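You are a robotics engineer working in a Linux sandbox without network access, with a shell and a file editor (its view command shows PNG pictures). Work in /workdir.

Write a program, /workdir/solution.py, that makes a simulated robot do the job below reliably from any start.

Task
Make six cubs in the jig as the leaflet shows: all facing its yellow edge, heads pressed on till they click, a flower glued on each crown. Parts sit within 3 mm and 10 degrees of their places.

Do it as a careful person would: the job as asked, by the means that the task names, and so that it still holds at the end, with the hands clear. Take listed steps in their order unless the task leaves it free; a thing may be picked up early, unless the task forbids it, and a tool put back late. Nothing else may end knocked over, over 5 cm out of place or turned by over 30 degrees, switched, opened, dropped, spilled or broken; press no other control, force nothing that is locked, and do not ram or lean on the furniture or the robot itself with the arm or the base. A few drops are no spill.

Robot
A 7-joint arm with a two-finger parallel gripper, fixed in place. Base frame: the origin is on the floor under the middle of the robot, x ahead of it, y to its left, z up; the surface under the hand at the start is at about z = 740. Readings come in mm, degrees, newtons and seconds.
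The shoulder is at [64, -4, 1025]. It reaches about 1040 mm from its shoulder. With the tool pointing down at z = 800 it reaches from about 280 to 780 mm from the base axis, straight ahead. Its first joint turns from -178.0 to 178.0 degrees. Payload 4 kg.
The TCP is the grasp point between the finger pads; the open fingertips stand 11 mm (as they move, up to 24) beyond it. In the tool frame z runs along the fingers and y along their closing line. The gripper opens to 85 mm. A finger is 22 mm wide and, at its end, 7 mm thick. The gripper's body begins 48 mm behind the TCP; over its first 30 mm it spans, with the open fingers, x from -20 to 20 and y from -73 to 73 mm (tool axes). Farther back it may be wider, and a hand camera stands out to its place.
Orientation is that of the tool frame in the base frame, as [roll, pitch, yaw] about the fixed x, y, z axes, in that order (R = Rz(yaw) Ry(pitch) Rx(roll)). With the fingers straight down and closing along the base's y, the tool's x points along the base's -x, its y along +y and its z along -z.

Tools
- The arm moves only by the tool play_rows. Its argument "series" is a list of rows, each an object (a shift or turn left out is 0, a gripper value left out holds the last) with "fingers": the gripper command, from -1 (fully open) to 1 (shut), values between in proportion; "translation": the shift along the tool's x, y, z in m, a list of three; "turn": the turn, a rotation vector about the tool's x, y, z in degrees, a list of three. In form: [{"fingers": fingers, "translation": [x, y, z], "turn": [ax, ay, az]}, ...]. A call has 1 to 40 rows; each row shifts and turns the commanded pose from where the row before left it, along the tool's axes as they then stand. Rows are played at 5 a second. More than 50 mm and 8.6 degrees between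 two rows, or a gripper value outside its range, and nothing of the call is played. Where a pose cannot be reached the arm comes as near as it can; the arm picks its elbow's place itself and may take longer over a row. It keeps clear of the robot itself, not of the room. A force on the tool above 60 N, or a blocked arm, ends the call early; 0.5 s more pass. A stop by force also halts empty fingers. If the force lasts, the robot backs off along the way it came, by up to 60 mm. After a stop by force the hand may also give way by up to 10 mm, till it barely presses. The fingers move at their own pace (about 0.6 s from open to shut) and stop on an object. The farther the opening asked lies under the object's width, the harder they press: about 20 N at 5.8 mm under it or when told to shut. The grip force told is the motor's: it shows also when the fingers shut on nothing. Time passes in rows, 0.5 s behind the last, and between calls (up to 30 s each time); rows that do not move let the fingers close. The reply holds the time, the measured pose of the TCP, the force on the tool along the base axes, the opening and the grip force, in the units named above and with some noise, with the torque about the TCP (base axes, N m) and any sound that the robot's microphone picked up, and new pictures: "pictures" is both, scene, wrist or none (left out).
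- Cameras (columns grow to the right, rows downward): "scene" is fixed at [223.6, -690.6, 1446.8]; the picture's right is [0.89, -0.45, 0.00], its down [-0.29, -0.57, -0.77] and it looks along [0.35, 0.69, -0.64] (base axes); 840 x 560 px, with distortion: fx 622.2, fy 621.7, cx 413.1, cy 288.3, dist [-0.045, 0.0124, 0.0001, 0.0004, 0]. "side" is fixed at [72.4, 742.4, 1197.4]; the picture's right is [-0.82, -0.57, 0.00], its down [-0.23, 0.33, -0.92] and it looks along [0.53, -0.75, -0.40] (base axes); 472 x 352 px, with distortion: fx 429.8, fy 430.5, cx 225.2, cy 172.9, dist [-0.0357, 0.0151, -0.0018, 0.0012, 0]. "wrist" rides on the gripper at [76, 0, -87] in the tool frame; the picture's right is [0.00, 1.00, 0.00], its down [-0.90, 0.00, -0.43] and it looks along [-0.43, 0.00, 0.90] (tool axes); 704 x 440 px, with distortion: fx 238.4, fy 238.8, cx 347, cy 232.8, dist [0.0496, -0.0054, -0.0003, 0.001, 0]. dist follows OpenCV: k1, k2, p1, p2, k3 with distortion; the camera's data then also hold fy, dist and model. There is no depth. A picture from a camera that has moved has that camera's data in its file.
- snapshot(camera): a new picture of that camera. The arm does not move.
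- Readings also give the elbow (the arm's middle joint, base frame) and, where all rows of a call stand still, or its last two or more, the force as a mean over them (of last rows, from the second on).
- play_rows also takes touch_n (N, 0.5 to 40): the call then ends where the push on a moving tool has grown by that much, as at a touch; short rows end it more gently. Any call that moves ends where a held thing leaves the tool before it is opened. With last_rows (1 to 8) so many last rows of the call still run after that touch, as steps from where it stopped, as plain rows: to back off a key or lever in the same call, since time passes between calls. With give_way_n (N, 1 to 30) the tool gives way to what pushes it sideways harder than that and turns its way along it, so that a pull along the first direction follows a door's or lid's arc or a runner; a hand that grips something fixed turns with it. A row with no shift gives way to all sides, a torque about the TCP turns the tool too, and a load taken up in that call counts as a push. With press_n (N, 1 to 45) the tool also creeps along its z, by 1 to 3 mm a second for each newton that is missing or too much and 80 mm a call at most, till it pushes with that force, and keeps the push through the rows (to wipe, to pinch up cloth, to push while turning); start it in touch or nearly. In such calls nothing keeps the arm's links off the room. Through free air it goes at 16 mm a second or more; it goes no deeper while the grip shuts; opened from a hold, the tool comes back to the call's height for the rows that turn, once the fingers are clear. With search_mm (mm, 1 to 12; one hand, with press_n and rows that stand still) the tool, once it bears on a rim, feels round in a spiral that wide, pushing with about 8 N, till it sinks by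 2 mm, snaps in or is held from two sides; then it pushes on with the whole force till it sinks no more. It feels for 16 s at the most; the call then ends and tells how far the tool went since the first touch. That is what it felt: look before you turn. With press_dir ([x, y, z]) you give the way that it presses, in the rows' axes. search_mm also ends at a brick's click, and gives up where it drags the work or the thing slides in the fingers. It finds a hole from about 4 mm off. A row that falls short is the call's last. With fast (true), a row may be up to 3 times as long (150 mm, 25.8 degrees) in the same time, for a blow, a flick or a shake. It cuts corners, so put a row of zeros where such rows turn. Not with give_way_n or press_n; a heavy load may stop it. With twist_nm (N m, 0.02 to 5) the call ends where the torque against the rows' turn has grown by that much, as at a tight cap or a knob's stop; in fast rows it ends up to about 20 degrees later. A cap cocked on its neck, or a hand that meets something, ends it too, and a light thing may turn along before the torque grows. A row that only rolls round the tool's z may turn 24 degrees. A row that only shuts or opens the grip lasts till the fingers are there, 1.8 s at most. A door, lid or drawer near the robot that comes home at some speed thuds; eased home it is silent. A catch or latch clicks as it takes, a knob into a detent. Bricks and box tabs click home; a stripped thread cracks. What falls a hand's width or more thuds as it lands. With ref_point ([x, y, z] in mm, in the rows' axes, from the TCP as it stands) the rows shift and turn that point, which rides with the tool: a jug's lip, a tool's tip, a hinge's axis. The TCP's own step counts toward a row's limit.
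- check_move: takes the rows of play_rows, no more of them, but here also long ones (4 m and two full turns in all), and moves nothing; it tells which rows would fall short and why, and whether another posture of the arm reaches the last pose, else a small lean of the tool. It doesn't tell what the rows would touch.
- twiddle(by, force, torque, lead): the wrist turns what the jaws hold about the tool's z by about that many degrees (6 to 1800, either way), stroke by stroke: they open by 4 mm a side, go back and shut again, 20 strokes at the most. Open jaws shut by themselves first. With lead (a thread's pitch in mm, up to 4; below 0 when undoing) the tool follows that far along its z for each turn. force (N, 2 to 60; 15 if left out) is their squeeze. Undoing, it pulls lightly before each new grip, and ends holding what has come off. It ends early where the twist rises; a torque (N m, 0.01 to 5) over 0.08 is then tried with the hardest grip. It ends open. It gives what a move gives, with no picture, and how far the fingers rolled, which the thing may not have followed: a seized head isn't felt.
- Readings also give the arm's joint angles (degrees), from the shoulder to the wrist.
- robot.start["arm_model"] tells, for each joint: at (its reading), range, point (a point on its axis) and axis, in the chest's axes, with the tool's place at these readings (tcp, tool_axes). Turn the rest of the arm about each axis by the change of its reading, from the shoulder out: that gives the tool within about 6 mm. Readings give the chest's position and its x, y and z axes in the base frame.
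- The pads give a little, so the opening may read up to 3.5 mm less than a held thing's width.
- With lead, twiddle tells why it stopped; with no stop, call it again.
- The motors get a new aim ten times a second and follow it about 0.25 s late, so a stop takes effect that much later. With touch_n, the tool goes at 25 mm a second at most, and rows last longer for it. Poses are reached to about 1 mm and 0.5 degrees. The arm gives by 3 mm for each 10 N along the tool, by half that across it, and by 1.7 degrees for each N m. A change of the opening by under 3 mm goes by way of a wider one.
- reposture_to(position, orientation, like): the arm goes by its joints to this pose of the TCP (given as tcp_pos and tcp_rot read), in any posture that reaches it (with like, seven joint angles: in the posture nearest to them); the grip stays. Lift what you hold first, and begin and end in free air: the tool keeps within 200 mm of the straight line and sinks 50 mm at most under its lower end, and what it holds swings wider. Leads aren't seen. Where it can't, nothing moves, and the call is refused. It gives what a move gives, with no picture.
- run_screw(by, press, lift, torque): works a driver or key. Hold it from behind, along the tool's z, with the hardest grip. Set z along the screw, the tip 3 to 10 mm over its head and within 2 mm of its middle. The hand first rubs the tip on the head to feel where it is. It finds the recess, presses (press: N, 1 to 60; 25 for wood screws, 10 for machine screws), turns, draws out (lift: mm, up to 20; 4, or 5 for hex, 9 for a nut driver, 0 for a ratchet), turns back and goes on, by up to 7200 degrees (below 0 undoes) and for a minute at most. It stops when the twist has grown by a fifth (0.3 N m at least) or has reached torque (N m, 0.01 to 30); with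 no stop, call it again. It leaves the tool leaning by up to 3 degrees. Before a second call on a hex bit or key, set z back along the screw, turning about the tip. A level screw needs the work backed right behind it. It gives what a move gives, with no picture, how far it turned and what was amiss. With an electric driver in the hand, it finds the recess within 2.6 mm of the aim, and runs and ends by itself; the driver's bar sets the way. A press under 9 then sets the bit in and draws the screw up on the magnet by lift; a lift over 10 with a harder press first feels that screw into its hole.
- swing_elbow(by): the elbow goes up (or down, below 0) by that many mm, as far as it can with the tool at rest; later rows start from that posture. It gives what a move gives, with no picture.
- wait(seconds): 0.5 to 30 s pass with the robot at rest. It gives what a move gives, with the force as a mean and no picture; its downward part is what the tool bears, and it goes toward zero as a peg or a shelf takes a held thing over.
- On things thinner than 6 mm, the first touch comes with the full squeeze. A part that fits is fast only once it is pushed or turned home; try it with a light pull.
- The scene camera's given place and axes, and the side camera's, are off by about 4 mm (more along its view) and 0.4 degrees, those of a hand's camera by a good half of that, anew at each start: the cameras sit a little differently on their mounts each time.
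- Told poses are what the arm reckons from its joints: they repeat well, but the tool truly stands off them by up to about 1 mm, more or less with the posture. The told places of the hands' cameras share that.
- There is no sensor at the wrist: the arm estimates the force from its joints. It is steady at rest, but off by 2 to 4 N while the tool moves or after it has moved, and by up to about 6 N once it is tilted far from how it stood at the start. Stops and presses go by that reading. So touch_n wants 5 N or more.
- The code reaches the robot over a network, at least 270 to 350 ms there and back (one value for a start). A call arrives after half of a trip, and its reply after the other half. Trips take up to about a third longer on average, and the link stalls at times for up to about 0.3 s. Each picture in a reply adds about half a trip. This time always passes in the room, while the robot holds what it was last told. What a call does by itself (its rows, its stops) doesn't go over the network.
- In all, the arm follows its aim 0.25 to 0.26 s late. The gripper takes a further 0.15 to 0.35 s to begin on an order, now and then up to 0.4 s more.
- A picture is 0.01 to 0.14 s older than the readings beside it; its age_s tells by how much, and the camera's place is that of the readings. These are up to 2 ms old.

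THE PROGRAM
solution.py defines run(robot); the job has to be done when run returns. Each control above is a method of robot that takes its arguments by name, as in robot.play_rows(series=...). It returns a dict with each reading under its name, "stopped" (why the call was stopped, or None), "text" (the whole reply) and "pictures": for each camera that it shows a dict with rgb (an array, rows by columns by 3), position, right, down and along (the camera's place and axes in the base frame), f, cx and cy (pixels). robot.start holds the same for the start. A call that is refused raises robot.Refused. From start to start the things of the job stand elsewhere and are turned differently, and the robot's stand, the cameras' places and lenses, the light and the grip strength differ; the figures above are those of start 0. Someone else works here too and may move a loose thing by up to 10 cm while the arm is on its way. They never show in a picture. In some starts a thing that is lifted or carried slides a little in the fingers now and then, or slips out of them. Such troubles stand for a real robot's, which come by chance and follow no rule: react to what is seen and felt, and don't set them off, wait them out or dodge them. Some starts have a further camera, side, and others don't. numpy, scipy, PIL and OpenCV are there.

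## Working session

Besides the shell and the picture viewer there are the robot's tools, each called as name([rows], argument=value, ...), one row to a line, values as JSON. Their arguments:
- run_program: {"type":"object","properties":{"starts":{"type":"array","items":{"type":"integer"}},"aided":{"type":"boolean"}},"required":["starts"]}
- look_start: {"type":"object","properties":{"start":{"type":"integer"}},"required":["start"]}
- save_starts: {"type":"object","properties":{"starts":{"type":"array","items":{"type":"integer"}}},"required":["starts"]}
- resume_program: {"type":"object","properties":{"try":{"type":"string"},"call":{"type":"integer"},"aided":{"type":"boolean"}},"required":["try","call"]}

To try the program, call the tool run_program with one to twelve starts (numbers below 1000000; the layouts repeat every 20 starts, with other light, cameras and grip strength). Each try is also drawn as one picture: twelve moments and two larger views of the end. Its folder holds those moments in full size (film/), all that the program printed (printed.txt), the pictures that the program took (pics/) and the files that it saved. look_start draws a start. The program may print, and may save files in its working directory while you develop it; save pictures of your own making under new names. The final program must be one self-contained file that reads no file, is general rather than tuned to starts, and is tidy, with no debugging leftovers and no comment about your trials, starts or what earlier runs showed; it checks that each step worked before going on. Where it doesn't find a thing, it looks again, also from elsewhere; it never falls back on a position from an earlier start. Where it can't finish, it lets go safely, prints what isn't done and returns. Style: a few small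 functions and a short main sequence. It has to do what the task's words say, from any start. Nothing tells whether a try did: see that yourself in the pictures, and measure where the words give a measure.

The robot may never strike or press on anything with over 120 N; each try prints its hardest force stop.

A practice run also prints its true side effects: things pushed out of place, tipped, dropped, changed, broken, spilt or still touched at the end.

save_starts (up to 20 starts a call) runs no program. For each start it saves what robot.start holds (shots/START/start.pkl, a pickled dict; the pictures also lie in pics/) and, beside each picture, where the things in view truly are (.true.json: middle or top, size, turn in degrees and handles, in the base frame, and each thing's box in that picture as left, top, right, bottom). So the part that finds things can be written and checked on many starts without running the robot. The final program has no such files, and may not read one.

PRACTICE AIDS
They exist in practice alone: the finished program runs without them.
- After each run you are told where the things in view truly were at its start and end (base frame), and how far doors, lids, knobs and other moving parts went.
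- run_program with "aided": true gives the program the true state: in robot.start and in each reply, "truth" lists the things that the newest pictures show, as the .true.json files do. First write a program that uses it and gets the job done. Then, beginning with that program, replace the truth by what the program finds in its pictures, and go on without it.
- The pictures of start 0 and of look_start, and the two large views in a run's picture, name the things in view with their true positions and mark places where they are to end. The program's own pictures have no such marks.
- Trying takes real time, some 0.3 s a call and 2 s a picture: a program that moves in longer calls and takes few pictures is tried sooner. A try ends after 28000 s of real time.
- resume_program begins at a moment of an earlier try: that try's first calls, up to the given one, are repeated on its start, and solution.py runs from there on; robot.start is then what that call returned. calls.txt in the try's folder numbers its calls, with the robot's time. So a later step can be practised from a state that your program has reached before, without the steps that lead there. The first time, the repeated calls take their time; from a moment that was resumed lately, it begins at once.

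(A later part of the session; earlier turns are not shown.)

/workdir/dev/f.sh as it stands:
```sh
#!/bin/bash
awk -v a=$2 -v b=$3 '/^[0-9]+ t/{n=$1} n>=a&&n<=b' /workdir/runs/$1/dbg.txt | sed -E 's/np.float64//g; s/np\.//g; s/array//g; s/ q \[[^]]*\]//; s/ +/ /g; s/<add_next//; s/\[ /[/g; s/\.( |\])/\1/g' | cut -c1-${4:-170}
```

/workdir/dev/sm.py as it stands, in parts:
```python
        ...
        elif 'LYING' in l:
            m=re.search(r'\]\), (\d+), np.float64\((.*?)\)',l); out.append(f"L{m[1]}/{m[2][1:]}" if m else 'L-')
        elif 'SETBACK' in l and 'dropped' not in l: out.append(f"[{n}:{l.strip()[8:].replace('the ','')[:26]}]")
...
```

run_program(starts=[40,41,42,43,44,45,46,47,48,49,50,51], aided=true)

```text
start 40: the program ran to its end; ended at 2364 s after 814 calls; force stops 0; side effects: none; picture: runs/035_start40/film.png
truly, at the start (base frame, mm): large cub body middle [703.0, 250.0, 759.0], turned -179.0 degrees; large flower middle [729.0, -33.0, 748.0], turned 48.0 degrees; large cub body middle [806.0, 329.0, 755.0], turned 12.0 degrees; large flower middle [789.0, 209.0, 744.0], turned -137.0 degrees; large cub body middle [547.0, 348.0, 755.0], turned -67.0 degrees; large flower middle [839.0, 104.0, 744.0], turned 167.0 degrees; large cub body middle [530.0, 422.0, 755.0], turned -16.0 degrees; large flower middle [448.0, 151.0, 744.0], turned -120.0 degrees; large cub body middle [610.0, 178.0, 755.0], turned 19.0 degrees; large flower middle [785.0, 273.0, 744.0], turned 130.0 degrees; large cub body middle [514.0, 92.0, 755.0], turned -94.0 degrees; large flower middle [417.0, -120.0, 744.0], turned 51.0 degrees; large cub head middle [493.0, -100.0, 754.0], turned -122.0 degrees; large cub head middle [645.0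, -414.0, 754.0], turned -38.0 degrees; large cub head middle [710.0, -146.0, 758.0], turned 49.0 degrees; large cub head middle [620.0, -189.0, 758.0], turned 56.0 degrees
truly, at the end (base frame, mm): large cub body middle [655.0, 40.0, 769.0], turned -90.0 degrees; large flower middle [655.0, 103.0, 809.0], turned 54.0 degrees; large cub body middle [655.0, 103.0, 769.0], turned -90.0 degrees; large flower middle [594.0, 104.0, 809.0], turned -90.0 degrees; large cub body middle [654.0, -23.0, 769.0], turned -90.0 degrees; large flower middle [656.0, 40.0, 809.0], turned 56.0 degrees; large cub body middle [593.0, -23.0, 769.0], turned -90.0 degrees; large flower middle [594.0, -24.0, 809.0], turned -162.0 degrees; large cub body middle [593.0, 39.0, 769.0], turned -90.0 degrees; large flower middle [594.0, 39.0, 809.0], turned 54.0 degrees; large cub body middle [594.0, 105.0, 769.0], turned -90.0 degrees; large flower middle [655.0, -24.0, 809.0], turned 56.0 degrees; large cub head middle [654.0, 40.0, 791.0], turned -90.0 degrees; large cub head middle [593.0, -23.0, 791.0], turned -90.0 degrees; large cub head middle [593.0, 105.0, 791.0], turned -90.0 degrees; large cub head middle [592.0, 39.0, 791.0], turned -91.0 degrees

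start 41: the program ran to its end; ended at 1597 s after 561 calls; force stops 0; side effects: none; picture: runs/035_start41/film.png
truly, at the start (base frame, mm): large cub body middle [807.0, 148.0, 755.0], turned 54.0 degrees; large flower middle [714.0, -148.0, 748.0], turned -82.0 degrees; large cub body middle [719.0, 60.0, 755.0], turned 48.0 degrees; large cub body middle [664.0, 294.0, 755.0], turned 42.0 degrees; large flower middle [734.0, 118.0, 744.0], turned -62.0 degrees; large cub body middle [484.0, 56.0, 755.0], turned -142.0 degrees; large flower middle [786.0, 50.0, 744.0], turned 10.0 degrees; large cub body middle [547.0, 200.0, 759.0], turned 178.0 degrees; large flower middle [646.0, -120.0, 744.0], turned 14.0 degrees; large cub body middle [438.0, 122.0, 755.0], turned 51.0 degrees; large flower middle [791.0, -115.0, 744.0], turned -170.0 degrees; large cub head middle [388.0, -427.0, 754.0], turned 51.0 degrees; large cub head middle [781.0, -482.0, 754.0], turned 47.0 degrees; large cub head middle [517.0, -564.0, 754.0], turned -94.0 degrees; large cub head middle [548.0, -432.0, 758.0], turned 106.0 degrees; large cub head middle [649.0, -412.0, 758.0], turned -160.0 degrees
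truly, at the end (base frame, mm): large cub body middle [543.0, -174.0, 769.0], turned -92.0 degrees; large flower middle [544.0, -174.0, 809.0], turned -91.0 degrees; large cub body middle [604.0, -111.0, 769.0], turned -90.0 degrees; large flower middle [605.0, -46.0, 809.0], turned -162.0 degrees; large cub body middle [605.0, -47.0, 769.0], turned -89.0 degrees; large flower middle [606.0, -173.0, 809.0], turned -90.0 degrees; large cub body middle [605.0, -174.0, 769.0], turned -91.0 degrees; large flower middle [543.0, -110.0, 809.0], turned -18.0 degrees; large cub body middle [543.0, -110.0, 769.0], turned -91.0 degrees; large flower middle [606.0, -110.0, 809.0], turned -18.0 degrees; large cub body middle [543.0, -46.0, 769.0], turned -90.0 degrees; large flower middle [544.0, -46.0, 809.0], turned -90.0 degrees; large cub head middle [604.0, -111.0, 791.0], turned -90.0 degrees; large cub head middle [543.0, -174.0, 791.0], turned -90.0 degrees; large cub head middle [605.0, -47.0, 791.0], turned -90.0 degrees; large cub head middle [604.0, -174.0, 791.0], turned -91.0 degrees

start 42: the program ran to its end; ended at 1943 s after 715 calls; force stops 0; side effects: none; picture: runs/035_start42/film.png
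truly, at the start (base frame, mm): large cub body middle [716.0, 315.0, 755.0], turned -99.0 degrees; large flower middle [646.0, -29.0, 744.0], turned -81.0 degrees; large cub body middle [487.0, 239.0, 755.0], turned 114.0 degrees; large flower middle [648.0, -84.0, 744.0], turned 145.0 degrees; large cub body middle [604.0, 301.0, 759.0], turned -126.0 degrees; large flower middle [417.0, 7.0, 744.0], turned 56.0 degrees; large cub body middle [433.0, 270.0, 755.0], turned -42.0 degrees; large flower middle [694.0, 29.0, 748.0], turned 90.0 degrees; large cub body middle [481.0, 137.0, 755.0], turned 139.0 degrees; large flower middle [783.0, 58.0, 744.0], turned -175.0 degrees; large cub body middle [725.0, 158.0, 755.0], turned 179.0 degrees; large flower middle [485.0, -90.0, 744.0], turned -51.0 degrees; large cub head middle [420.0, -151.0, 754.0], turned -169.0 degrees; large cub head middle [471.0, -280.0, 754.0], turned -43.0 degrees; large cub head middle [491.0, -460.0, 754.0], turned 0.0 degrees; large cub head middle [608.0, -235.0, 758.0], turned 103.0 degrees
truly, at the end (base frame, mm): large cub body middle [605.0, 54.0, 769.0], turned -89.0 degrees; large flower middle [544.0, 54.0, 809.0], turned -91.0 degrees; large cub body middle [605.0, -74.0, 769.0], turned -92.0 degrees; large flower middle [545.0, -11.0, 809.0], turned 126.0 degrees; large cub body middle [605.0, -9.0, 769.0], turned -90.0 degrees; large flower middle [606.0, -9.0, 809.0], turned 55.0 degrees; large cub body middle [543.0, 54.0, 769.0], turned -90.0 degrees; large flower middle [606.0, -73.0, 809.0], turned 55.0 degrees; large cub body middle [543.0, -11.0, 769.0], turned -89.0 degrees; large flower middle [607.0, 54.0, 809.0], turned 125.0 degrees; large cub body middle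 [543.0, -74.0, 769.0], turned -88.0 degrees; large flower middle [544.0, -74.0, 809.0], turned -18.0 degrees; large cub head middle [605.0, -74.0, 791.0], turned -92.0 degrees; large cub head middle [604.0, 54.0, 791.0], turned -90.0 degrees; large cub head middle [542.0, -74.0, 791.0], turned -89.0 degrees; large cub head middle [604.0, -9.0, 791.0], turned -90.0 degrees

start 43: the program ran to its end; ended at 1732 s after 623 calls; force stops 0; side effects: none; picture: runs/035_start43/film.png
truly, at the start (base frame, mm): large cub body middle [549.0, 292.0, 759.0], turned -32.0 degrees; large flower middle [738.0, 225.0, 744.0], turned -31.0 degrees; large cub body middle [763.0, 294.0, 755.0], turned -112.0 degrees; large flower middle [651.0, 66.0, 744.0], turned -132.0 degrees; large cub body middle [386.0, 416.0, 755.0], turned 164.0 degrees; large flower middle [448.0, -46.0, 744.0], turned -158.0 degrees; large cub body middle [652.0, 302.0, 759.0], turned 3.0 degrees; large flower middle [550.0, 164.0, 744.0], turned -160.0 degrees; large cub body middle [591.0, 445.0, 755.0], turned -118.0 degrees; large flower middle [363.0, 96.0, 744.0], turned -27.0 degrees; large cub body middle [662.0, 367.0, 759.0], turned -86.0 degrees; large flower middle [417.0, -5.0, 744.0], turned 102.0 degrees; large cub head middle [620.0, -227.0, 758.0], turned 68.0 degrees; large cub head middle [405.0, -254.0, 754.0], turned 83.0 degrees; large cub head middle [608.0, -377.0, 754.0], turned 9.0 degrees; large cub head middle [669.0, -292.0, 758.0], turned 164.0 degrees
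truly, at the end (base frame, mm): large cub body middle [543.0, 41.0, 769.0], turned -90.0 degrees; large flower middle [543.0, 40.0, 809.0], turned -19.0 degrees; large cub body middle [605.0, -24.0, 769.0], turned -91.0 degrees; large flower middle [544.0, 105.0, 809.0], turned -90.0 degrees; large cub body middle [543.0, -24.0, 769.0], turned -90.0 degrees; large flower middle [543.0, -24.0, 809.0], turned -163.0 degrees; large cub body middle [543.0, 104.0, 769.0], turned -91.0 degrees; large flower middle [606.0, -23.0, 809.0], turned 127.0 degrees; large cub body middle [605.0, 40.0, 769.0], turned -90.0 degrees; large flower middle [605.0, 103.0, 809.0], turned -17.0 degrees; large cub body middle [605.0, 103.0, 769.0], turned -90.0 degrees; large flower middle [606.0, 40.0, 809.0], turned 126.0 degrees; large cub head middle [604.0, 40.0, 791.0], turned -90.0 degrees; large cub head middle [604.0, 103.0, 791.0], turned -90.0 degrees; large cub head middle [542.0, 41.0, 791.0], turned -89.0 degrees; large cub head middle [604.0, -24.0, 791.0], turned -90.0 degrees

start 44: the program ran to its end; ended at 2005 s after 724 calls; force stops 0; side effects: none; picture: runs/035_start44/film.png
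truly, at the start (base frame, mm): large cub body middle [767.0, 139.0, 755.0], turned -148.0 degrees; large flower middle [458.0, 103.0, 744.0], turned -167.0 degrees; large cub body middle [401.0, -86.0, 755.0], turned -36.0 degrees; large flower middle [459.0, -285.0, 744.0], turned -122.0 degrees; large cub body middle [559.0, 221.0, 759.0], turned -24.0 degrees; large flower middle [735.0, -107.0, 748.0], turned 60.0 degrees; large cub body middle [664.0, 324.0, 755.0], turned 144.0 degrees; large flower middle [455.0, -89.0, 744.0], turned -164.0 degrees; large cub body middle [469.0, 24.0, 755.0], turned 160.0 degrees; large flower middle [779.0, -435.0, 744.0], turned -2.0 degrees; large cub body middle [584.0, 108.0, 759.0], turned -165.0 degrees; large flower middle [742.0, 62.0, 744.0], turned 3.0 degrees; large cub head middle [400.0, -312.0, 754.0], turned -146.0 degrees; large cub head middle [635.0, -366.0, 758.0], turned 132.0 degrees; large cub head middle [676.0, -512.0, 754.0], turned -71.0 degrees; large cub head middle [642.0, -304.0, 758.0], turned -86.0 degrees
truly, at the end (base frame, mm): large cub body middle [543.0, -175.0, 769.0], turned -89.0 degrees; large flower middle [543.0, -111.0, 809.0], turned -161.0 degrees; large cub body middle [605.0, -110.0, 769.0], turned -91.0 degrees; large flower middle [606.0, -175.0, 809.0], turned -88.0 degrees; large cub body middle [606.0, -175.0, 769.0], turned -90.0 degrees; large flower middle [605.0, -111.0, 809.0], turned 54.0 degrees; large cub body middle [605.0, -47.0, 769.0], turned -90.0 degrees; large flower middle [543.0, -175.0, 809.0], turned -162.0 degrees; large cub body middle [543.0, -111.0, 769.0], turned -89.0 degrees; large flower middle [606.0, -47.0, 809.0], turned -90.0 degrees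; large cub body middle [543.0, -46.0, 769.0], turned -92.0 degrees; large flower middle [544.0, -45.0, 809.0], turned -18.0 degrees; large cub head middle [542.0, -46.0, 791.0], turned -92.0 degrees; large cub head middle [604.0, -110.0, 791.0], turned -89.0 degrees; large cub head middle [542.0, -111.0, 791.0], turned -89.0 degrees; large cub head middle [604.0, -47.0, 791.0], turned -90.0 degrees

start 45: the program ran to its end; ended at 2150 s after 755 calls; force stops 0; side effects: none; picture: runs/035_start45/film.png
truly, at the start (base frame, mm): large cub body middle [470.0, 279.0, 755.0], turned -51.0 degrees; large flower middle [791.0, 251.0, 744.0], turned -78.0 degrees; large cub body middle [456.0, 165.0, 755.0], turned -96.0 degrees; large flower middle [650.0, 120.0, 744.0], turned 7.0 degrees; large cub body middle [752.0, 391.0, 755.0], turned -13.0 degrees; large flower middle [511.0, 218.0, 744.0], turned -55.0 degrees; large cub body middle [609.0, 224.0, 755.0], turned 152.0 degrees; large flower middle [658.0, -28.0, 744.0], turned -54.0 degrees; large cub body middle [611.0, 377.0, 759.0], turned 145.0 degrees; large flower middle [720.0, 174.0, 748.0], turned 13.0 degrees; large cub body middle [775.0, 470.0, 755.0], turned 174.0 degrees; large flower middle [687.0, 221.0, 744.0], turned 52.0 degrees; large cub head middle [551.0, -361.0, 754.0], turned 142.0 degrees; large cub head middle [612.0, -192.0, 758.0], turned 17.0 degrees; large cub head middle [547.0, -106.0, 758.0], turned 39.0 degrees; large cub head middle [624.0, -376.0, 754.0], turned -11.0 degrees
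truly, at the end (base frame, mm): large cub body middle [606.0, 90.0, 769.0], turned -90.0 degrees; large flower middle [605.0, 25.0, 809.0], turned -19.0 degrees; large cub body middle [605.0, 154.0, 769.0], turned -90.0 degrees; large flower middle [544.0, 26.0, 809.0], turned -18.0 degrees; large cub body middle [543.0, 89.0, 769.0], turned -90.0 degrees; large flower middle [543.0, 154.0, 809.0], turned -163.0 degrees; large cub body middle [543.0, 27.0, 769.0], turned -90.0 degrees; large flower middle [543.0, 89.0, 809.0], turned -91.0 degrees; large cub body middle [543.0, 155.0, 769.0], turned -90.0 degrees; large flower middle [606.0, 90.0, 809.0], turned -19.0 degrees; large cub body middle [605.0, 25.0, 769.0], turned -90.0 degrees; large flower middle [605.0, 152.0, 809.0], turned 125.0 degrees; large cub head middle [605.0, 90.0, 791.0], turned -90.0 degrees; large cub head middle [604.0, 25.0, 791.0], turned -91.0 degrees; large cub head middle [604.0, 154.0, 791.0], turned -91.0 degrees; large cub head middle [542.0, 155.0, 791.0], turned -91.0 degrees

start 46: the program ran to its end; ended at 2083 s after 762 calls; force stops 0; side effects: none; picture: runs/035_start46/film.png
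truly, at the start (base frame, mm): large cub body middle [454.0, 52.0, 755.0], turned 165.0 degrees; large flower middle [445.0, 180.0, 744.0], turned 136.0 degrees; large cub body middle [383.0, 387.0, 755.0], turned 148.0 degrees; large flower middle [398.0, 93.0, 744.0], turned -148.0 degrees; large cub body middle [761.0, 322.0, 755.0], turned -168.0 degrees; large flower middle [781.0, 27.0, 744.0], turned 15.0 degrees; large cub body middle [363.0, 197.0, 755.0], turned -129.0 degrees; large flower middle [692.0, -22.0, 748.0], turned 160.0 degrees; large cub body middle [656.0, 255.0, 759.0], turned 50.0 degrees; large flower middle [649.0, 166.0, 744.0], turned -99.0 degrees; large cub body middle [743.0, 374.0, 755.0], turned -67.0 degrees; large flower middle [741.0, 228.0, 744.0], turned -173.0 degrees; large cub head middle [483.0, -356.0, 754.0], turned -81.0 degrees; large cub head middle [665.0, -159.0, 758.0], turned -69.0 degrees; large cub head middle [579.0, -144.0, 758.0], turned -137.0 degrees; large cub head middle [653.0, -225.0, 758.0], turned 83.0 degrees
truly, at the end (base frame, mm): large cub body middle [605.0, 39.0, 769.0], turned -90.0 degrees; large flower middle [544.0, -25.0, 809.0], turned 125.0 degrees; large cub body middle [605.0, -23.0, 769.0], turned -90.0 degrees; large flower middle [544.0, 103.0, 809.0], turned -162.0 degrees; large cub body middle [543.0, -25.0, 769.0], turned -90.0 degrees; large flower middle [607.0, 39.0, 809.0], turned 55.0 degrees; large cub body middle [543.0, 104.0, 769.0], turned -89.0 degrees; large flower middle [606.0, 103.0, 809.0], turned -163.0 degrees; large cub body middle [543.0, 41.0, 769.0], turned -90.0 degrees; large flower middle [544.0, 41.0, 809.0], turned -89.0 degrees; large cub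 body middle [605.0, 104.0, 769.0], turned -90.0 degrees; large flower middle [606.0, -23.0, 809.0], turned 127.0 degrees; large cub head middle [542.0, -25.0, 791.0], turned -90.0 degrees; large cub head middle [543.0, 104.0, 791.0], turned -90.0 degrees; large cub head middle [604.0, 39.0, 791.0], turned -90.0 degrees; large cub head middle [542.0, 41.0, 791.0], turned -90.0 degrees

start 47: the program ran to its end; ended at 1551 s after 535 calls; force stops 0; side effects: cub flower is still touched; picture: runs/035_start47/film.png
truly, at the start (base frame, mm): large cub body middle [562.0, 494.0, 755.0], turned 10.0 degrees; large flower middle [363.0, 113.0, 744.0], turned -29.0 degrees; large cub body middle [656.0, 294.0, 759.0], turned 62.0 degrees; large flower middle [656.0, 169.0, 744.0], turned -43.0 degrees; large cub body middle [725.0, 280.0, 755.0], turned -128.0 degrees; large flower middle [735.0, 97.0, 748.0], turned 103.0 degrees; large cub body middle [446.0, 132.0, 755.0], turned 12.0 degrees; large flower middle [512.0, 171.0, 744.0], turned 110.0 degrees; large cub body middle [363.0, 252.0, 755.0], turned 150.0 degrees; large flower middle [759.0, 204.0, 744.0], turned 7.0 degrees; large cub body middle [492.0, 420.0, 755.0], turned 108.0 degrees; large flower middle [671.0, -398.0, 744.0], turned 113.0 degrees; large cub head middle [411.0, -304.0, 754.0], turned 125.0 degrees; large cub head middle [744.0, -284.0, 754.0], turned 156.0 degrees; large cub head middle [356.0, -171.0, 754.0], turned 136.0 degrees; large cub head middle [658.0, -210.0, 758.0], turned -1.0 degrees
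truly, at the end (base frame, mm): large cub body middle [543.0, 39.0, 769.0], turned -90.0 degrees; large flower middle [605.0, -25.0, 809.0], turned -18.0 degrees; large cub body middle [605.0, 104.0, 769.0], turned -91.0 degrees; large flower middle [543.0, 39.0, 809.0], turned -18.0 degrees; large cub body middle [605.0, 40.0, 769.0], turned -90.0 degrees; large flower middle [735.0, 97.0, 748.0], turned 103.0 degrees; large cub body middle [543.0, -24.0, 769.0], turned -90.0 degrees; large flower middle [544.0, -25.0, 809.0], turned -162.0 degrees; large cub body middle [543.0, 104.0, 769.0], turned -90.0 degrees; large flower middle [606.0, 39.0, 812.0], turned 54.0 degrees; large cub body middle [605.0, -25.0, 769.0], turned -90.0 degrees; large flower middle [544.0, 104.0, 809.0], turned -162.0 degrees; large cub head middle [604.0, 40.0, 791.0], turned -90.0 degrees; large cub head middle [605.0, 104.0, 791.0], turned -91.0 degrees; large cub head middle [542.0, 39.0, 791.0], turned -90.0 degrees; large cub head middle [542.0, 104.0, 791.0], turned -90.0 degrees

start 48: the program ran to its end; ended at 2245 s after 797 calls; force stops 0; side effects: none; picture: runs/035_start48/film.png
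truly, at the start (base frame, mm): large cub body middle [525.0, 261.0, 759.0], turned 110.0 degrees; large flower middle [647.0, -29.0, 744.0], turned 9.0 degrees; large cub body middle [677.0, 170.0, 755.0], turned 131.0 degrees; large flower middle [661.0, -94.0, 744.0], turned -84.0 degrees; large cub body middle [660.0, 398.0, 755.0], turned -174.0 degrees; large flower middle [428.0, -15.0, 744.0], turned 174.0 degrees; large cub body middle [612.0, 145.0, 755.0], turned 163.0 degrees; large flower middle [488.0, -22.0, 744.0], turned -75.0 degrees; large cub body middle [463.0, 247.0, 759.0], turned 116.0 degrees; large flower middle [767.0, 168.0, 744.0], turned -149.0 degrees; large cub body middle [609.0, 409.0, 755.0], turned -80.0 degrees; large flower middle [788.0, -107.0, 744.0], turned -164.0 degrees; large cub head middle [396.0, -327.0, 754.0], turned -35.0 degrees; large cub head middle [815.0, -339.0, 754.0], turned -91.0 degrees; large cub head middle [662.0, -188.0, 758.0], turned -134.0 degrees; large cub head middle [407.0, -126.0, 754.0], turned 75.0 degrees
truly, at the end (base frame, mm): large cub body middle [605.0, -9.0, 769.0], turned -90.0 degrees; large flower middle [607.0, 54.0, 809.0], turned -18.0 degrees; large cub body middle [543.0, 53.0, 769.0], turned -90.0 degrees; large flower middle [606.0, -74.0, 809.0], turned -90.0 degrees; large cub body middle [606.0, 54.0, 769.0], turned -90.0 degrees; large flower middle [544.0, -75.0, 809.0], turned -162.0 degrees; large cub body middle [543.0, -10.0, 769.0], turned -91.0 degrees; large flower middle [544.0, -10.0, 809.0], turned -89.0 degrees; large cub body middle [605.0, -75.0, 769.0], turned -91.0 degrees; large flower middle [606.0, -10.0, 809.0], turned 126.0 degrees; large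 cub body middle [543.0, -75.0, 769.0], turned -90.0 degrees; large flower middle [543.0, 53.0, 809.0], turned 126.0 degrees; large cub head middle [542.0, -75.0, 791.0], turned -90.0 degrees; large cub head middle [542.0, -10.0, 791.0], turned -90.0 degrees; large cub head middle [606.0, 54.0, 791.0], turned -90.0 degrees; large cub head middle [605.0, -9.0, 791.0], turned -89.0 degrees

start 49: the program ran to its end; ended at 1900 s after 684 calls; force stops 0; side effects: none; picture: runs/035_start49/film.png
truly, at the start (base frame, mm): large cub body middle [715.0, 274.0, 755.0], turned -117.0 degrees; large flower middle [717.0, -17.0, 748.0], turned -60.0 degrees; large cub body middle [593.0, 29.0, 755.0], turned 135.0 degrees; large flower middle [746.0, 59.0, 744.0], turned -35.0 degrees; large cub body middle [743.0, 116.0, 755.0], turned -54.0 degrees; large flower middle [737.0, -175.0, 748.0], turned -113.0 degrees; large cub body middle [646.0, 301.0, 755.0], turned -38.0 degrees; large flower middle [646.0, -54.0, 744.0], turned 171.0 degrees; large cub body middle [438.0, 161.0, 755.0], turned 72.0 degrees; large flower middle [482.0, -142.0, 744.0], turned -4.0 degrees; large cub body middle [520.0, 26.0, 755.0], turned -162.0 degrees; large flower middle [791.0, -67.0, 744.0], turned 72.0 degrees; large cub head middle [585.0, -342.0, 758.0], turned 115.0 degrees; large cub head middle [430.0, -497.0, 754.0], turned 16.0 degrees; large cub head middle [398.0, -140.0, 754.0], turned -72.0 degrees; large cub head middle [670.0, -348.0, 758.0], turned -32.0 degrees
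truly, at the end (base frame, mm): large cub body middle [605.0, -174.0, 769.0], turned -90.0 degrees; large flower middle [605.0, -46.0, 809.0], turned -162.0 degrees; large cub body middle [543.0, -175.0, 769.0], turned -90.0 degrees; large flower middle [544.0, -109.0, 809.0], turned -18.0 degrees; large cub body middle [543.0, -110.0, 769.0], turned -90.0 degrees; large flower middle [543.0, -173.0, 809.0], turned -90.0 degrees; large cub body middle [605.0, -45.0, 769.0], turned -90.0 degrees; large flower middle [605.0, -173.0, 809.0], turned -163.0 degrees; large cub body middle [605.0, -109.0, 769.0], turned -90.0 degrees; large flower middle [544.0, -45.0, 809.0], turned -18.0 degrees; large cub body middle [543.0, -46.0, 769.0], turned -89.0 degrees; large flower middle [606.0, -109.0, 809.0], turned -18.0 degrees; large cub head middle [542.0, -175.0, 791.0], turned -89.0 degrees; large cub head middle [605.0, -45.0, 791.0], turned -90.0 degrees; large cub head middle [542.0, -46.0, 791.0], turned -89.0 degrees; large cub head middle [605.0, -109.0, 791.0], turned -90.0 degrees

start 50: the program ran to its end; ended at 1900 s after 670 calls; force stops 0; side effects: none; picture: runs/035_start50/film.png
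truly, at the start (base frame, mm): large cub body middle [470.0, 553.0, 755.0], turned -38.0 degrees; large flower middle [647.0, 87.0, 744.0], turned -12.0 degrees; large cub body middle [546.0, 548.0, 755.0], turned 76.0 degrees; large flower middle [648.0, 32.0, 744.0], turned 100.0 degrees; large cub body middle [631.0, 325.0, 759.0], turned 91.0 degrees; large flower middle [614.0, 269.0, 744.0], turned 50.0 degrees; large cub body middle [743.0, 362.0, 755.0], turned 93.0 degrees; large flower middle [783.0, 291.0, 744.0], turned -19.0 degrees; large cub body middle [636.0, 433.0, 759.0], turned 74.0 degrees; large flower middle [783.0, 114.0, 744.0], turned 22.0 degrees; large cub body middle [436.0, 118.0, 755.0], turned -170.0 degrees; large flower middle [859.0, -148.0, 744.0], turned 163.0 degrees; large cub head middle [358.0, -35.0, 754.0], turned -35.0 degrees; large cub head middle [542.0, -284.0, 754.0], turned 72.0 degrees; large cub head middle [564.0, -128.0, 758.0], turned -82.0 degrees; large cub head middle [649.0, -45.0, 758.0], turned 12.0 degrees
truly, at the end (base frame, mm): large cub body middle [543.0, 204.0, 769.0], turned -89.0 degrees; large flower middle [545.0, 75.0, 809.0], turned -17.0 degrees; large cub body middle [543.0, 140.0, 769.0], turned -89.0 degrees; large flower middle [544.0, 139.0, 809.0], turned 126.0 degrees; large cub body middle [605.0, 203.0, 769.0], turned -90.0 degrees; large flower middle [606.0, 203.0, 809.0], turned -19.0 degrees; large cub body middle [605.0, 140.0, 769.0], turned -90.0 degrees; large flower middle [544.0, 203.0, 809.0], turned 54.0 degrees; large cub body middle [605.0, 76.0, 769.0], turned -90.0 degrees; large flower middle [606.0, 140.0, 809.0], turned 55.0 degrees; large cub body middle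 [543.0, 76.0, 769.0], turned -89.0 degrees; large flower middle [606.0, 76.0, 809.0], turned 124.0 degrees; large cub head middle [542.0, 76.0, 791.0], turned -90.0 degrees; large cub head middle [605.0, 203.0, 791.0], turned -90.0 degrees; large cub head middle [604.0, 76.0, 791.0], turned -91.0 degrees; large cub head middle [542.0, 204.0, 791.0], turned -89.0 degrees

start 51: the program ran to its end; ended at 2814 s after 1009 calls; force stops 0; side effects: none; picture: runs/035_start51/film.png
truly, at the start (base frame, mm): large cub body middle [641.0, 330.0, 755.0], turned -86.0 degrees; large flower middle [736.0, 118.0, 744.0], turned 166.0 degrees; large cub body middle [452.0, -44.0, 755.0], turned 58.0 degrees; large flower middle [728.0, -109.0, 748.0], turned -77.0 degrees; large cub body middle [737.0, 212.0, 755.0], turned 58.0 degrees; large flower middle [787.0, -73.0, 744.0], turned 97.0 degrees; large cub body middle [404.0, 136.0, 755.0], turned 90.0 degrees; large cub body middle [468.0, 164.0, 755.0], turned 164.0 degrees; large flower middle [673.0, -229.0, 744.0], turned -105.0 degrees; large cub body middle [495.0, 23.0, 755.0], turned 15.0 degrees; large flower middle [789.0, 70.0, 744.0], turned 84.0 degrees; large cub head middle [672.0, -351.0, 758.0], turned -152.0 degrees; large cub head middle [554.0, -314.0, 758.0], turned -136.0 degrees; large cub head middle [752.0, -453.0, 754.0], turned -120.0 degrees; large cub head middle [383.0, -305.0, 754.0], turned 49.0 degrees; large cub head middle [470.0, -459.0, 754.0], turned -84.0 degrees
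truly, at the end (base frame, mm): large cub body middle [605.0, -46.0, 769.0], turned -90.0 degrees; large flower middle [544.0, -47.0, 809.0], turned 125.0 degrees; large cub body middle [544.0, -46.0, 769.0], turned -90.0 degrees; large flower middle [544.0, -111.0, 809.0], turned -91.0 degrees; large cub body middle [605.0, -110.0, 769.0], turned -90.0 degrees; large flower middle [606.0, -175.0, 809.0], turned -162.0 degrees; large cub body middle [605.0, -174.0, 769.0], turned -90.0 degrees; large flower middle [605.0, -46.0, 809.0], turned 124.0 degrees; large cub body middle [543.0, -110.0, 769.0], turned -89.0 degrees; large flower middle [606.0, -111.0, 809.0], turned -18.0 degrees; large cub body middle [543.0, -174.0, 769.0], turned -90.0 degrees; large flower middle [544.0, -174.0, 809.0], turned 54.0 degrees; large cub head middle [604.0, -174.0, 791.0], turned -90.0 degrees; large cub head middle [604.0, -46.0, 791.0], turned -90.0 degrees; large cub head middle [543.0, -46.0, 791.0], turned -90.0 degrees; large cub head middle [604.0, -110.0, 791.0], turned -89.0 degrees
```

```bash
cd /workdir/dev; grep -c DROP ../runs/035_start*/dbg.txt; tail -75 ../runs/035_start47/dbg.txt | sed -E 's/np.float64//g; s/np\.//g; s/array//g; s/ +/ /g; s/<add_next//' | cut -c1-300
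```

```text
../runs/035_start40/dbg.txt:11
../runs/035_start41/dbg.txt:3
../runs/035_start42/dbg.txt:9
../runs/035_start43/dbg.txt:5
../runs/035_start44/dbg.txt:10
../runs/035_start45/dbg.txt:9
../runs/035_start46/dbg.txt:9
../runs/035_start47/dbg.txt:4
../runs/035_start48/dbg.txt:10
../runs/035_start49/dbg.txt:6
../runs/035_start50/dbg.txt:6
../runs/035_start51/dbg.txt:14
 fit fit_upright flower [606.1 37.6 809.2] yaw 36.7 lean 0.0 share 0.80 | true [605.0, 37.0, 809.0] yaw -35 tilt 0 err [1.1 0.6 0.2] -0
521 t1501 look<take<add_flower n7 [606.9 38.2 885. ] [180. -0. 19.] F [ 0. -1. -0.] w 30.3 0.1 q [1, 40, -3, 78, 2, 61, 12] 
 fit take flower [606. 37.6 809.9] yaw 37.2 lean 0.0 share 0.72 | true [605.0, 37.0, 809.0] yaw -35 tilt 0 err [1. 0.6 0.9] 0
522 t1502 close_in<take<add_flower n1 [607.3 38.1 862.9] [180. -0. 19.] F [-1. 1. 0.] w 30.3 0.0 q [1, 42, -3, 79, 3, 58, 13] 
523 t1504 feel<take<add_flower n4 [606.7 37.8 830.6] [180. -0. 19.] F [-0. 0. 1.] w 30.3 0.1 q [1, 44, -3, 81, 3, 53, 13] 
524 t1505 grip<take<add_flower n1 [606.6 37.8 830.6] [180. -0. 19.] F [-0. 0. 1.] w 19.5 34.0 q [1, 44, -3, 81, 3, 53, 13] 
 held ower [-1.8 0.2 21.6] tilt 0 rel yaw -54
 held head [-2.1 -2. 39.6] tilt 0 rel yaw 161
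525 t1507 feel<add_flower n1 [607.3 38.2 830.6] [-180. -0. 19.] F [-1. 0. -0.] w 19.5 33.6 q [1, 44, -3, 81, 3, 53, 12] STOP 
 held ower [-1.7 0.7 21.6] tilt 0 rel yaw -55
 held head [-1.7 -2.4 39.6] tilt 0 rel yaw 160
526 t1508 press<add_flower n1 [607.7 39. 830.2] [180. -0. 19.] F [-2. -2. 9.] w 19.5 33.4 q [2, 44, -3, 81, 3, 53, 12] 
 held ower [-2.1 0.3 21.2] tilt 0 rel yaw -55
 held head [-1.6 -1.6 39.2] tilt 1 rel yaw 160
527 t1524 wait<add_flower n0 [608.2 40.3 830.3] [180. -0. 19.] F [ 0. -1. 8.] w 19.5 33.2 q [2, 44, -3, 82, 3, 53, 12] 
 held ower [-1.7 0.8 21.3] tilt 0 rel yaw -55
 held head [-2.2 -1.4 39.3] tilt 0 rel yaw 161
528 t1526 look<add_flower n3 [607.1 39.4 830.4] [180. -0. 19.] F [-0. -0. 1.] w 19.5 33.8 q [1, 44, -3, 81, 3, 53, 12] 
 held ower [-1.6 1. 21.4] tilt 0 rel yaw -55
 held head [-2.9 -1.6 39.4] tilt 0 rel yaw 161
 fit add_flower head [607. 40.2 790.6] yaw 179.5 lean 0.0 share 0.37 | true [604.0, 40.0, 791.0] yaw -180 tilt 0 err [ 1.9 0.2 -0.4] -0
529 t1528 look<add_flower n3 [606.7 39.7 833.5] [180. -0. 19.] F [ 0. 0. -1.] w 19.5 34.3 q [1, 44, -3, 81, 3, 53, 12] 
 held ower [-1.9 0.1 21.5] tilt 0 rel yaw -55
 fit add_flower head [607. 40.2 790.5] yaw 179.5 lean 0.0 share 0.41 | true [604.0, 40.0, 791.0] yaw -180 tilt 0 err [ 1.9 0.2 -0.5] -0
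530 t1529 feel<add_flower n1 [606.9 39.7 830.4] [180. -0. 19.] F [-2. -0. 1.] w 19.5 34.3 q [2, 44, -3, 81, 3, 53, 12] STOP 
 held ower [-1.2 0.4 21.4] tilt 0 rel yaw -55
 held head [-2.8 -1.2 39.4] tilt 0 rel yaw 161
531 t1530 press<add_flower n1 [607.9 39.9 830.2] [180. 0. 18.] F [-3. -1. 8.] w 19.5 33.5 q [2, 44, -3, 81, 3, 54, 11] 
 held ower [-1.1 0.5 21.2] tilt 0 rel yaw -54
 held head [-2.7 -1.1 39.2] tilt 1 rel yaw 162
532 t1531 press<add_flower n1 [608.2 40.2 830.1] [180. 0. 18.] F [-2. -1. 9.] w 19.5 33.5 q [2, 44, -3, 81, 3, 54, 11] 
 held ower [-1.5 0.7 21.1] tilt 0 rel yaw -55
 held head [-3.1 -0.9 39.1] tilt 1 rel yaw 162
533 t1548 wait<add_flower n0 [609. 40.6 830.1] [180. -0. 18.] F [-1. -0. 9.] w 19.5 33.5 q [2, 44, -3, 81, 3, 53, 11] 
 held ower [-1.2 0.2 21.1] tilt 0 rel yaw -54
 held head [-2.9 -1.4 39.1] tilt 0 rel yaw 162
534 t1549 look<add_flower n3 [607.4 39.9 830.7] [180. 0. 18.] F [1. 1. 3.] w 19.5 33.7 q [2, 44, -3, 81, 3, 54, 11] 
 held ower [-1.6 0.4 21.7] tilt 1 rel yaw -54
 fit add_flower head [606.9 40.3 790.6] yaw 179.5 lean 0.0 share 0.41 | true [604.0, 40.0, 791.0] yaw -180 tilt 0 err [ 1.8 0.3 -0.4] -0
535 t1551 look<add_flower n3 [606.9 40. 833.4] [180. 0. 18.] F [-0. 0. 0.] w 19.5 34.3 q [2, 44, -3, 81, 3, 54, 11] 
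 held ower [-2. 0.3 21.4] tilt 1 rel yaw -54
 fit add_flower head [606.9 40.3 791. ] yaw 179.5 lean 0.0 share 0.36 | true [604.0, 40.0, 791.0] yaw -180 tilt 0 err [ 1.8 0.3 -0. ] -0
Traceback (most recent call last):
 File "solution.py", line 1193, in run
 try: _run(_Robot(robot))
 ~~~~^^^^^^^^^^^^^^^
 File "solution.py", line 1095, in run
 trouble = attempt(bench, bench.add_next)
 File "solution.py", line 1085, in attempt
 return step()
 File "solution.py", line 1056, in add_next
 {"body": self.add_body, "head": self.add_head, "flower": self.add_flower}[name](pocket)
 ~~~~~~~~~~~~~~~~~~~~~~~~~~~~~~~~~~~~~~~~~~~~~~~~~~~~~~~~~~~~~~~~~~~~~~~~~~~~~~~^^^^^^^^
 File "solution.py", line 1043, in add_flower
 del self.dabbed[pocket]
 ~~~~~~~~~~~^^^^^^^^
KeyError: 4

all last):
 File "solution.py", line 1193, in run
 try: _run(_Robot(robot))
 ~~~~^^^^^^^^^^^^^^^
 File "solution.py", line 1095, in run
 trouble = attempt(bench, bench.add_next)
 File "solution.py", line 1085, in attempt
 return step()
 File "solution.py", line 1056, in add_next
 {"body": self.add_body, "head": self.add_head, "flower": self.add_flower}[name](pocket)
 ~~~~~~~~~~~~~~~~~~~~~~~~~~~~~~~~~~~~~~~~~~~~~~~~~~~~~~~~~~~~~~~~~~~~~~~~~~~~~~~^^^^^^^^
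 File "solution.py", line 1043, in add_flower
 del self.dabbed[pocket]
 ~~~~~~~~~~~^^^^^^^^
KeyError: 4

calls 535 time 1550.9 real 1747
```

```bash
cd /workdir/dev; ./f.sh 035_start47 494 521 230 | grep -v "held head"
```

```text
494 t1427 feel<take<add_flower n4 [420.3 39.3 763.5] [-180 0 14] F [0 -0 1] w 30.3 0.0 STOP 
495 t1428 take<add_flower n1 [422.1 40.2 764.6] [-180 -0 14] F [0 0 0] w 30.3 0.2 
496 t1430 grip<take<add_flower n1 [422.1 40.1 764.7] [-180 -0 14] F [0 0 1] w 19.5 33.8 
 held ower [-2.3 0.6 20.7] tilt 2 rel yaw -54
497 t1431 carry<line_up<add_flower n3 [422.5 40.1 789.9] [-180 -0 14] F [0 1 -1] w 19.5 33.4 
 held ower [-1.5 -0.3 19.9] tilt 2 rel yaw -54
498 t1434 carry<line_up<add_flower n11 [609 40.1 853.9] [-180 -0 18] F [-2 -0 -2] w 19.5 33.9 
 held ower [-2.3 0.5 20.9] tilt 2 rel yaw -54
 fit see_held flower [607.9 39.3 833 ] yaw 35.7 lean 0.1 share 0.55 | true [607.0, 39.0, 833.0] yaw -36 tilt 2 err [0.9 0.3 -0 ] -0
499 t1435 close_in<line_up<add_flower n1 [609.2 41 838.6] [-180 0 19] F [-1 -0 1] w 19.5 33.5 
 held ower [-2.4 0.3 20.6] tilt 2 rel yaw -54
500 t1437 feel<add_flower n2 [607.5 40 829.9] [-180 0 19] F [-0 0 1] w 19.5 33.1 STOP 
 held ower [-1.7 0.5 20.9] tilt 2 rel yaw -54
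501 t1438 press<add_flower n1 [607.9 41 829.5] [-180 -0 19] F [-2 -0 8] w 19.5 33.6 
 held ower [-2.3 0.3 20.5] tilt 2 rel yaw -54
502 t1439 press<add_flower n1 [608.5 41 829.4] [-180 -0 19] F [-2 0 9] w 19.5 33.5 
 held ower [-1.9 0.5 20.4] tilt 2 rel yaw -54
503 t1456 wait<add_flower n0 [609 41.2 829.3] [-180 -0 19] F [-1 0 8] w 19.5 33.8 
 held ower [-2.5 0.5 20.3] tilt 2 rel yaw -54
504 t1457 look<add_flower n3 [606.7 40.2 830.1] [-180 -0 19] F [1 1 1] w 19.5 33.3 
 held ower [-2.1 0.6 20.1] tilt 2 rel yaw -54
 fit add_flower head [606.4 39.2 790.9] yaw 179.6 lean 0.0 share 0.35 | true [603.0, 39.0, 791.0] yaw -180 tilt 1 err [2.3 0.2 -0.1] -0
505 t1459 look<add_flower n3 [607 40.5 833.4] [180 -0 19] F [0 0 -1] w 19.5 33.1 
 held ower [-2.1 -0.2 20.4] tilt 2 rel yaw -54
 fit add_flower head [606.4 39.2 789.9] yaw 179.6 lean 0.0 share 0.41 | true [604.0, 39.0, 791.0] yaw -180 tilt 0 err [1.3 0.2 -1.1] -0
506 t1460 feel<add_flower n1 [607.3 40.7 829.8] [180 -0 19] F [-0 1 -0] w 19.5 33.6 STOP 
 held ower [-1.5 0.2 20.8] tilt 2 rel yaw -54
507 t1461 press<add_flower n1 [607 40.6 829.4] [-180 -0 19] F [-1 1 9] w 19.5 33.9 
 held ower [-1.3 0.3 20.4] tilt 2 rel yaw -54
508 t1478 wait<add_flower n0 [606.9 40.2 829.4] [-180 -0 19] F [0 1 9] w 19.5 34.3 
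 held ower [-2.4 0.6 20.4] tilt 2 rel yaw -54
509 t1479 look<add_flower n3 [605.4 40 829.9] [180 -0 19] F [-0 0 -1] w 19.5 33.9 
 held ower [-1.7 0.5 20.9] tilt 2 rel yaw -54
 fit add_flower head [606.9 39.4 790.6] yaw 179.6 lean 0.0 share 0.41 | true [604.0, 39.0, 791.0] yaw -180 tilt 0 err [1.8 0.4 -0.4] -0
510 t1481 look<add_flower n3 [605.3 40 834 ] [180 -0 19] F [-0 -0 -1] w 19.5 33.7 
 held ower [-1.6 0.5 20 ] tilt 2 rel yaw -54
 fit add_flower head [606.9 39.4 790.3] yaw 179.6 lean 0.0 share 0.42 | true [604.0, 39.0, 791.0] yaw -180 tilt 0 err [1.8 0.4 -0.7] -0
 SETBACK the flower did not stick
510: the flower did not stick
511 t1482 wait<recover n0 [605.2 40 833.9] [180 -0 19] F [0 -0 -1] w 19.5 33.8 
 held ower [-1.5 0.6 19.9] tilt 2 rel yaw -54
 choose_release [(([421.3, 40.6, 763.6]), (5.4), 0)]
512 t1485 carry<set_down<recover n5 [606 39.9 858.3] [180 -0 19] F [-0 -0 -1] w 27.6 0.0 
513 t1486 wait<carry<set_down n0 [605.9 39.9 858.2] [180 -0 19] F [0 -0 -1] w 27.6 0.1 
514 t1488 grip<carry<set_down n1 [605.9 39.9 858.2] [180 -0 19] F [-0 -1 -1] w 0.0 27.4 
DROP flower 0.62 [605.9 39.9 858.2]
 SETBACK dropped
514: dropped
515 t1489 wait<recover n0 [605.9 39.9 858.2] [180 -0 19] F [-1 -0 -1] w 0.0 26.9 
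516 t1490 grip<recover n1 [605.9 39.9 858.2] [180 -0 19] F [-1 -0 -0] w 6.0 0.0 
517 t1492 recover n3 [605.3 40.1 929.4] [180 -0 19] F [1 0 -2] w 6.0 0.0 
518 t1493 straighten<recover n2 [597.7 39.6 989.2] [180 -0 19] F [0 -0 -1] w 6.0 0.0 
519 t1495 reposture<straighten<recover n0 [598.4 39.8 990.1] [-180 0 4] F [-1 1 -0] w 6.0 0.0 
520 t1498 look<fallen_in<add_flower n6 [546.6 36 911 ] [-180 -10 4] F [-1 -0 1] w 85.2 0.0 
 fit fit_upright flower [606.1 37.6 809.2] yaw 36.7 lean 0.0 share 0.80 | true [605.0, 37.0, 809.0] yaw -35 tilt 0 err [1.1 0.6 0.2] -0
521 t1501 look<take<add_flower n7 [606.9 38.2 885 ] [180 -0 19] F [0 -1 -0] w 30.3 0.1 
 fit take flower [606 37.6 809.9] yaw 37.2 lean 0.0 share 0.72 | true [605.0, 37.0, 809.0] yaw -35 tilt 0 err [1 0.6 0.9] 0
```

```bash
cd /workdir/dev; ./f.sh 035_start47 466 494 200 | grep -v "held \|fit fit_upright"; grep -h "SETBACK" ../runs/035_start*/dbg.txt | cut -c1-70 | sort | uniq -c | sort -rn; grep -l "did not stick" ../runs/*/dbg.txt
```

```text
466 t1354 look<take<fetch n8 [750.9 203.8 821.7] [-180 -8 9] F [1 0 -0] w 30.0 0.0 
 fit take flower [759.2 204.5 744.2] yaw -10.7 lean 0.0 share 0.63 | true [759.0, 204.0, 744.0] yaw -83 tilt 0 err [0.2 0.5 0.2] 0
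467 t1356 close_in<take<fetch n1 [758.2 205.9 797.4] [180 -8 8] F [-1 0 -1] w 30.0 0.0 
468 t1358 feel<take<fetch n4 [758.8 203.8 764.7] [-180 -8 8] F [0 0 0] w 30.0 0.0 STOP 
469 t1359 take<fetch<add_flower n1 [759.5 204.6 765.7] [180 -8 8] F [0 -0 -1] w 30.0 0.1 
470 t1361 grip<take<fetch n1 [759.4 204.5 765.5] [180 -8 8] F [0 -0 0] w 19.5 34.0 
 choose_release [(([420.1, 40.1, 764.7]), (50.4), 8)]
471 t1362 carry<set_down<fetch n3 [759.9 205.4 791.5] [180 -8 8] F [1 0 -0] w 19.5 33.8 
472 t1366 carry<set_down<fetch n14 [419.6 40.2 820.1] [-180 -8 50] F [-1 0 0] w 19.5 34.1 
473 t1370 feel<set_down<fetch n16 [420.7 40.7 765.4] [-180 -8 50] F [0 1 0] w 19.5 34.0 STOP 
474 t1372 grip<let_go<set_down n1 [420.7 40.7 765.4] [-180 -8 50] F [0 1 -0] w 30.3 0.1 
475 t1374 look<let_go<set_down n5 [417.5 36.4 804.9] [-180 -8 50] F [-1 0 -1] w 30.3 0.2 
476 t1377 look<examine<find n12 [360.6 33.6 910.8] [-180 -10 5] F [-0 1 -1] w 84.9 0.1 
 choose_grip [(([421 , 39.8, 765.4]), (14.3), 0), True_]
477 t1381 take_bottle<dab<add_flower n11 [672.4 -198.2 1004.6] [-180 -15 -16] F [0 1 -2] w 60.0 0.1 
478 t1388 reposture<take_bottle<dab n0 [672.1 -197.9 1005.4] [-180 27 -168] F [-1 0 0] w 60.0 0.1 
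479 t1390 look<take_bottle<dab n7 [723.2 -187.1 902.2] [-180 27 -168] F [0 0 -1] w 60.0 0.2 
 fit take_bottle glue [751.3 -180.4 740 ] yaw 12.1 lean 0.0 share 0.28 
480 t1394 feel<take_bottle<dab n6 [746.1 -180.7 854.3] [-180 27 -168] F [-1 0 -1] w 60.0 0.0 
481 t1395 grip<take_bottle<dab n1 [746 -180.7 854.3] [180 27 -168] F [0 0 -1] w 36.3 12.0 
482 t1397 take_bottle<dab<add_flower n7 [745.6 -180.6 944.3] [-180 27 -168] F [-0 1 -1] w 36.3 11.9 
483 t1400 look<dab<add_flower n10 [600.4 39.2 935.2] [180 27 -162] F [-0 0 -2] w 36.0 11.1 
484 t1401 close_in<dab<add_flower n1 [596.7 36.2 904.8] [180 27 -162] F [0 -0 -1] w 36.0 11.4 
485 t1404 feel<dab<add_flower n6 [597.7 36.5 895.4] [180 27 -162] F [-1 -0 1] w 36.0 11.3 STOP 
486 t1407 look<return_bottle<dab n11 [746.9 -178.6 946.3] [-178 24 -172] F [0 0 -1] w 36.0 11.3 
487 t1408 return_bottle<dab<add_flower n1 [743.1 -180.2 906.2] [-178 27 -172] F [-0 -0 0] w 36.0 11.0 
488 t1411 feel<return_bottle<dab n5 [743.7 -179.8 855.6] [-178 27 -172] F [2 -0 -1] w 36.0 11.4 
489 t1412 grip<return_bottle<dab n1 [743.4 -179.9 855.6] [-178 27 -172] F [-1 -0 -1] w 60.3 0.1 
490 t1414 return_bottle<dab<add_flower n4 [666.2 -184.3 1008 ] [-178 27 -172] F [0 -0 -2] w 60.3 0.1 
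491 t1421 reposture<add_flower n0 [421.1 39.9 990.1] [-180 -0 6] F [0 0 -1] w 60.3 0.0 
492 t1423 look<take<add_flower n6 [420.4 39.8 820.7] [-180 -0 14] F [-0 0 0] w 30.3 0.0 
 fit take flower [421 39.7 744.2] yaw 31.9 lean 0.0 share 0.64 | true [420.0, 40.0, 744.0] yaw -40 tilt 0 err [1 -0.3 0.2] -0
493 t1424 close_in<take<add_flower n1 [420.6 40 795.5] [-180 0 14] F [1 -0 0] w 30.3 0.1 
494 t1427 feel<take<add_flower n4 [420.3 39.3 763.5] [-180 0 14] F [0 -0 1] w 30.3 0.0 STOP 
     96   SETBACK dropped
      3   SETBACK the head is no longer where it was
      3   SETBACK the fingers missed the body
      2   SETBACK the spot is not clear
      2   SETBACK the arm refused a move: it found no way there; nothing moved
      1   SETBACK the flower did not stick
      1   SETBACK the fingers missed the flower
      1   SETBACK stopped in row 3: the held thing left the tool; the commande
      1   SETBACK stopped in row 17: the held thing left the tool; the command
      1   SETBACK stopped in row 16: the held thing left the tool; the command
      1   SETBACK something is in the way round the flower
../runs/015_start4/dbg.txt
../runs/015_start5/dbg.txt
../runs/021_start17/dbg.txt
../runs/021_start18/dbg.txt
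../runs/035_start47/dbg.txt
```

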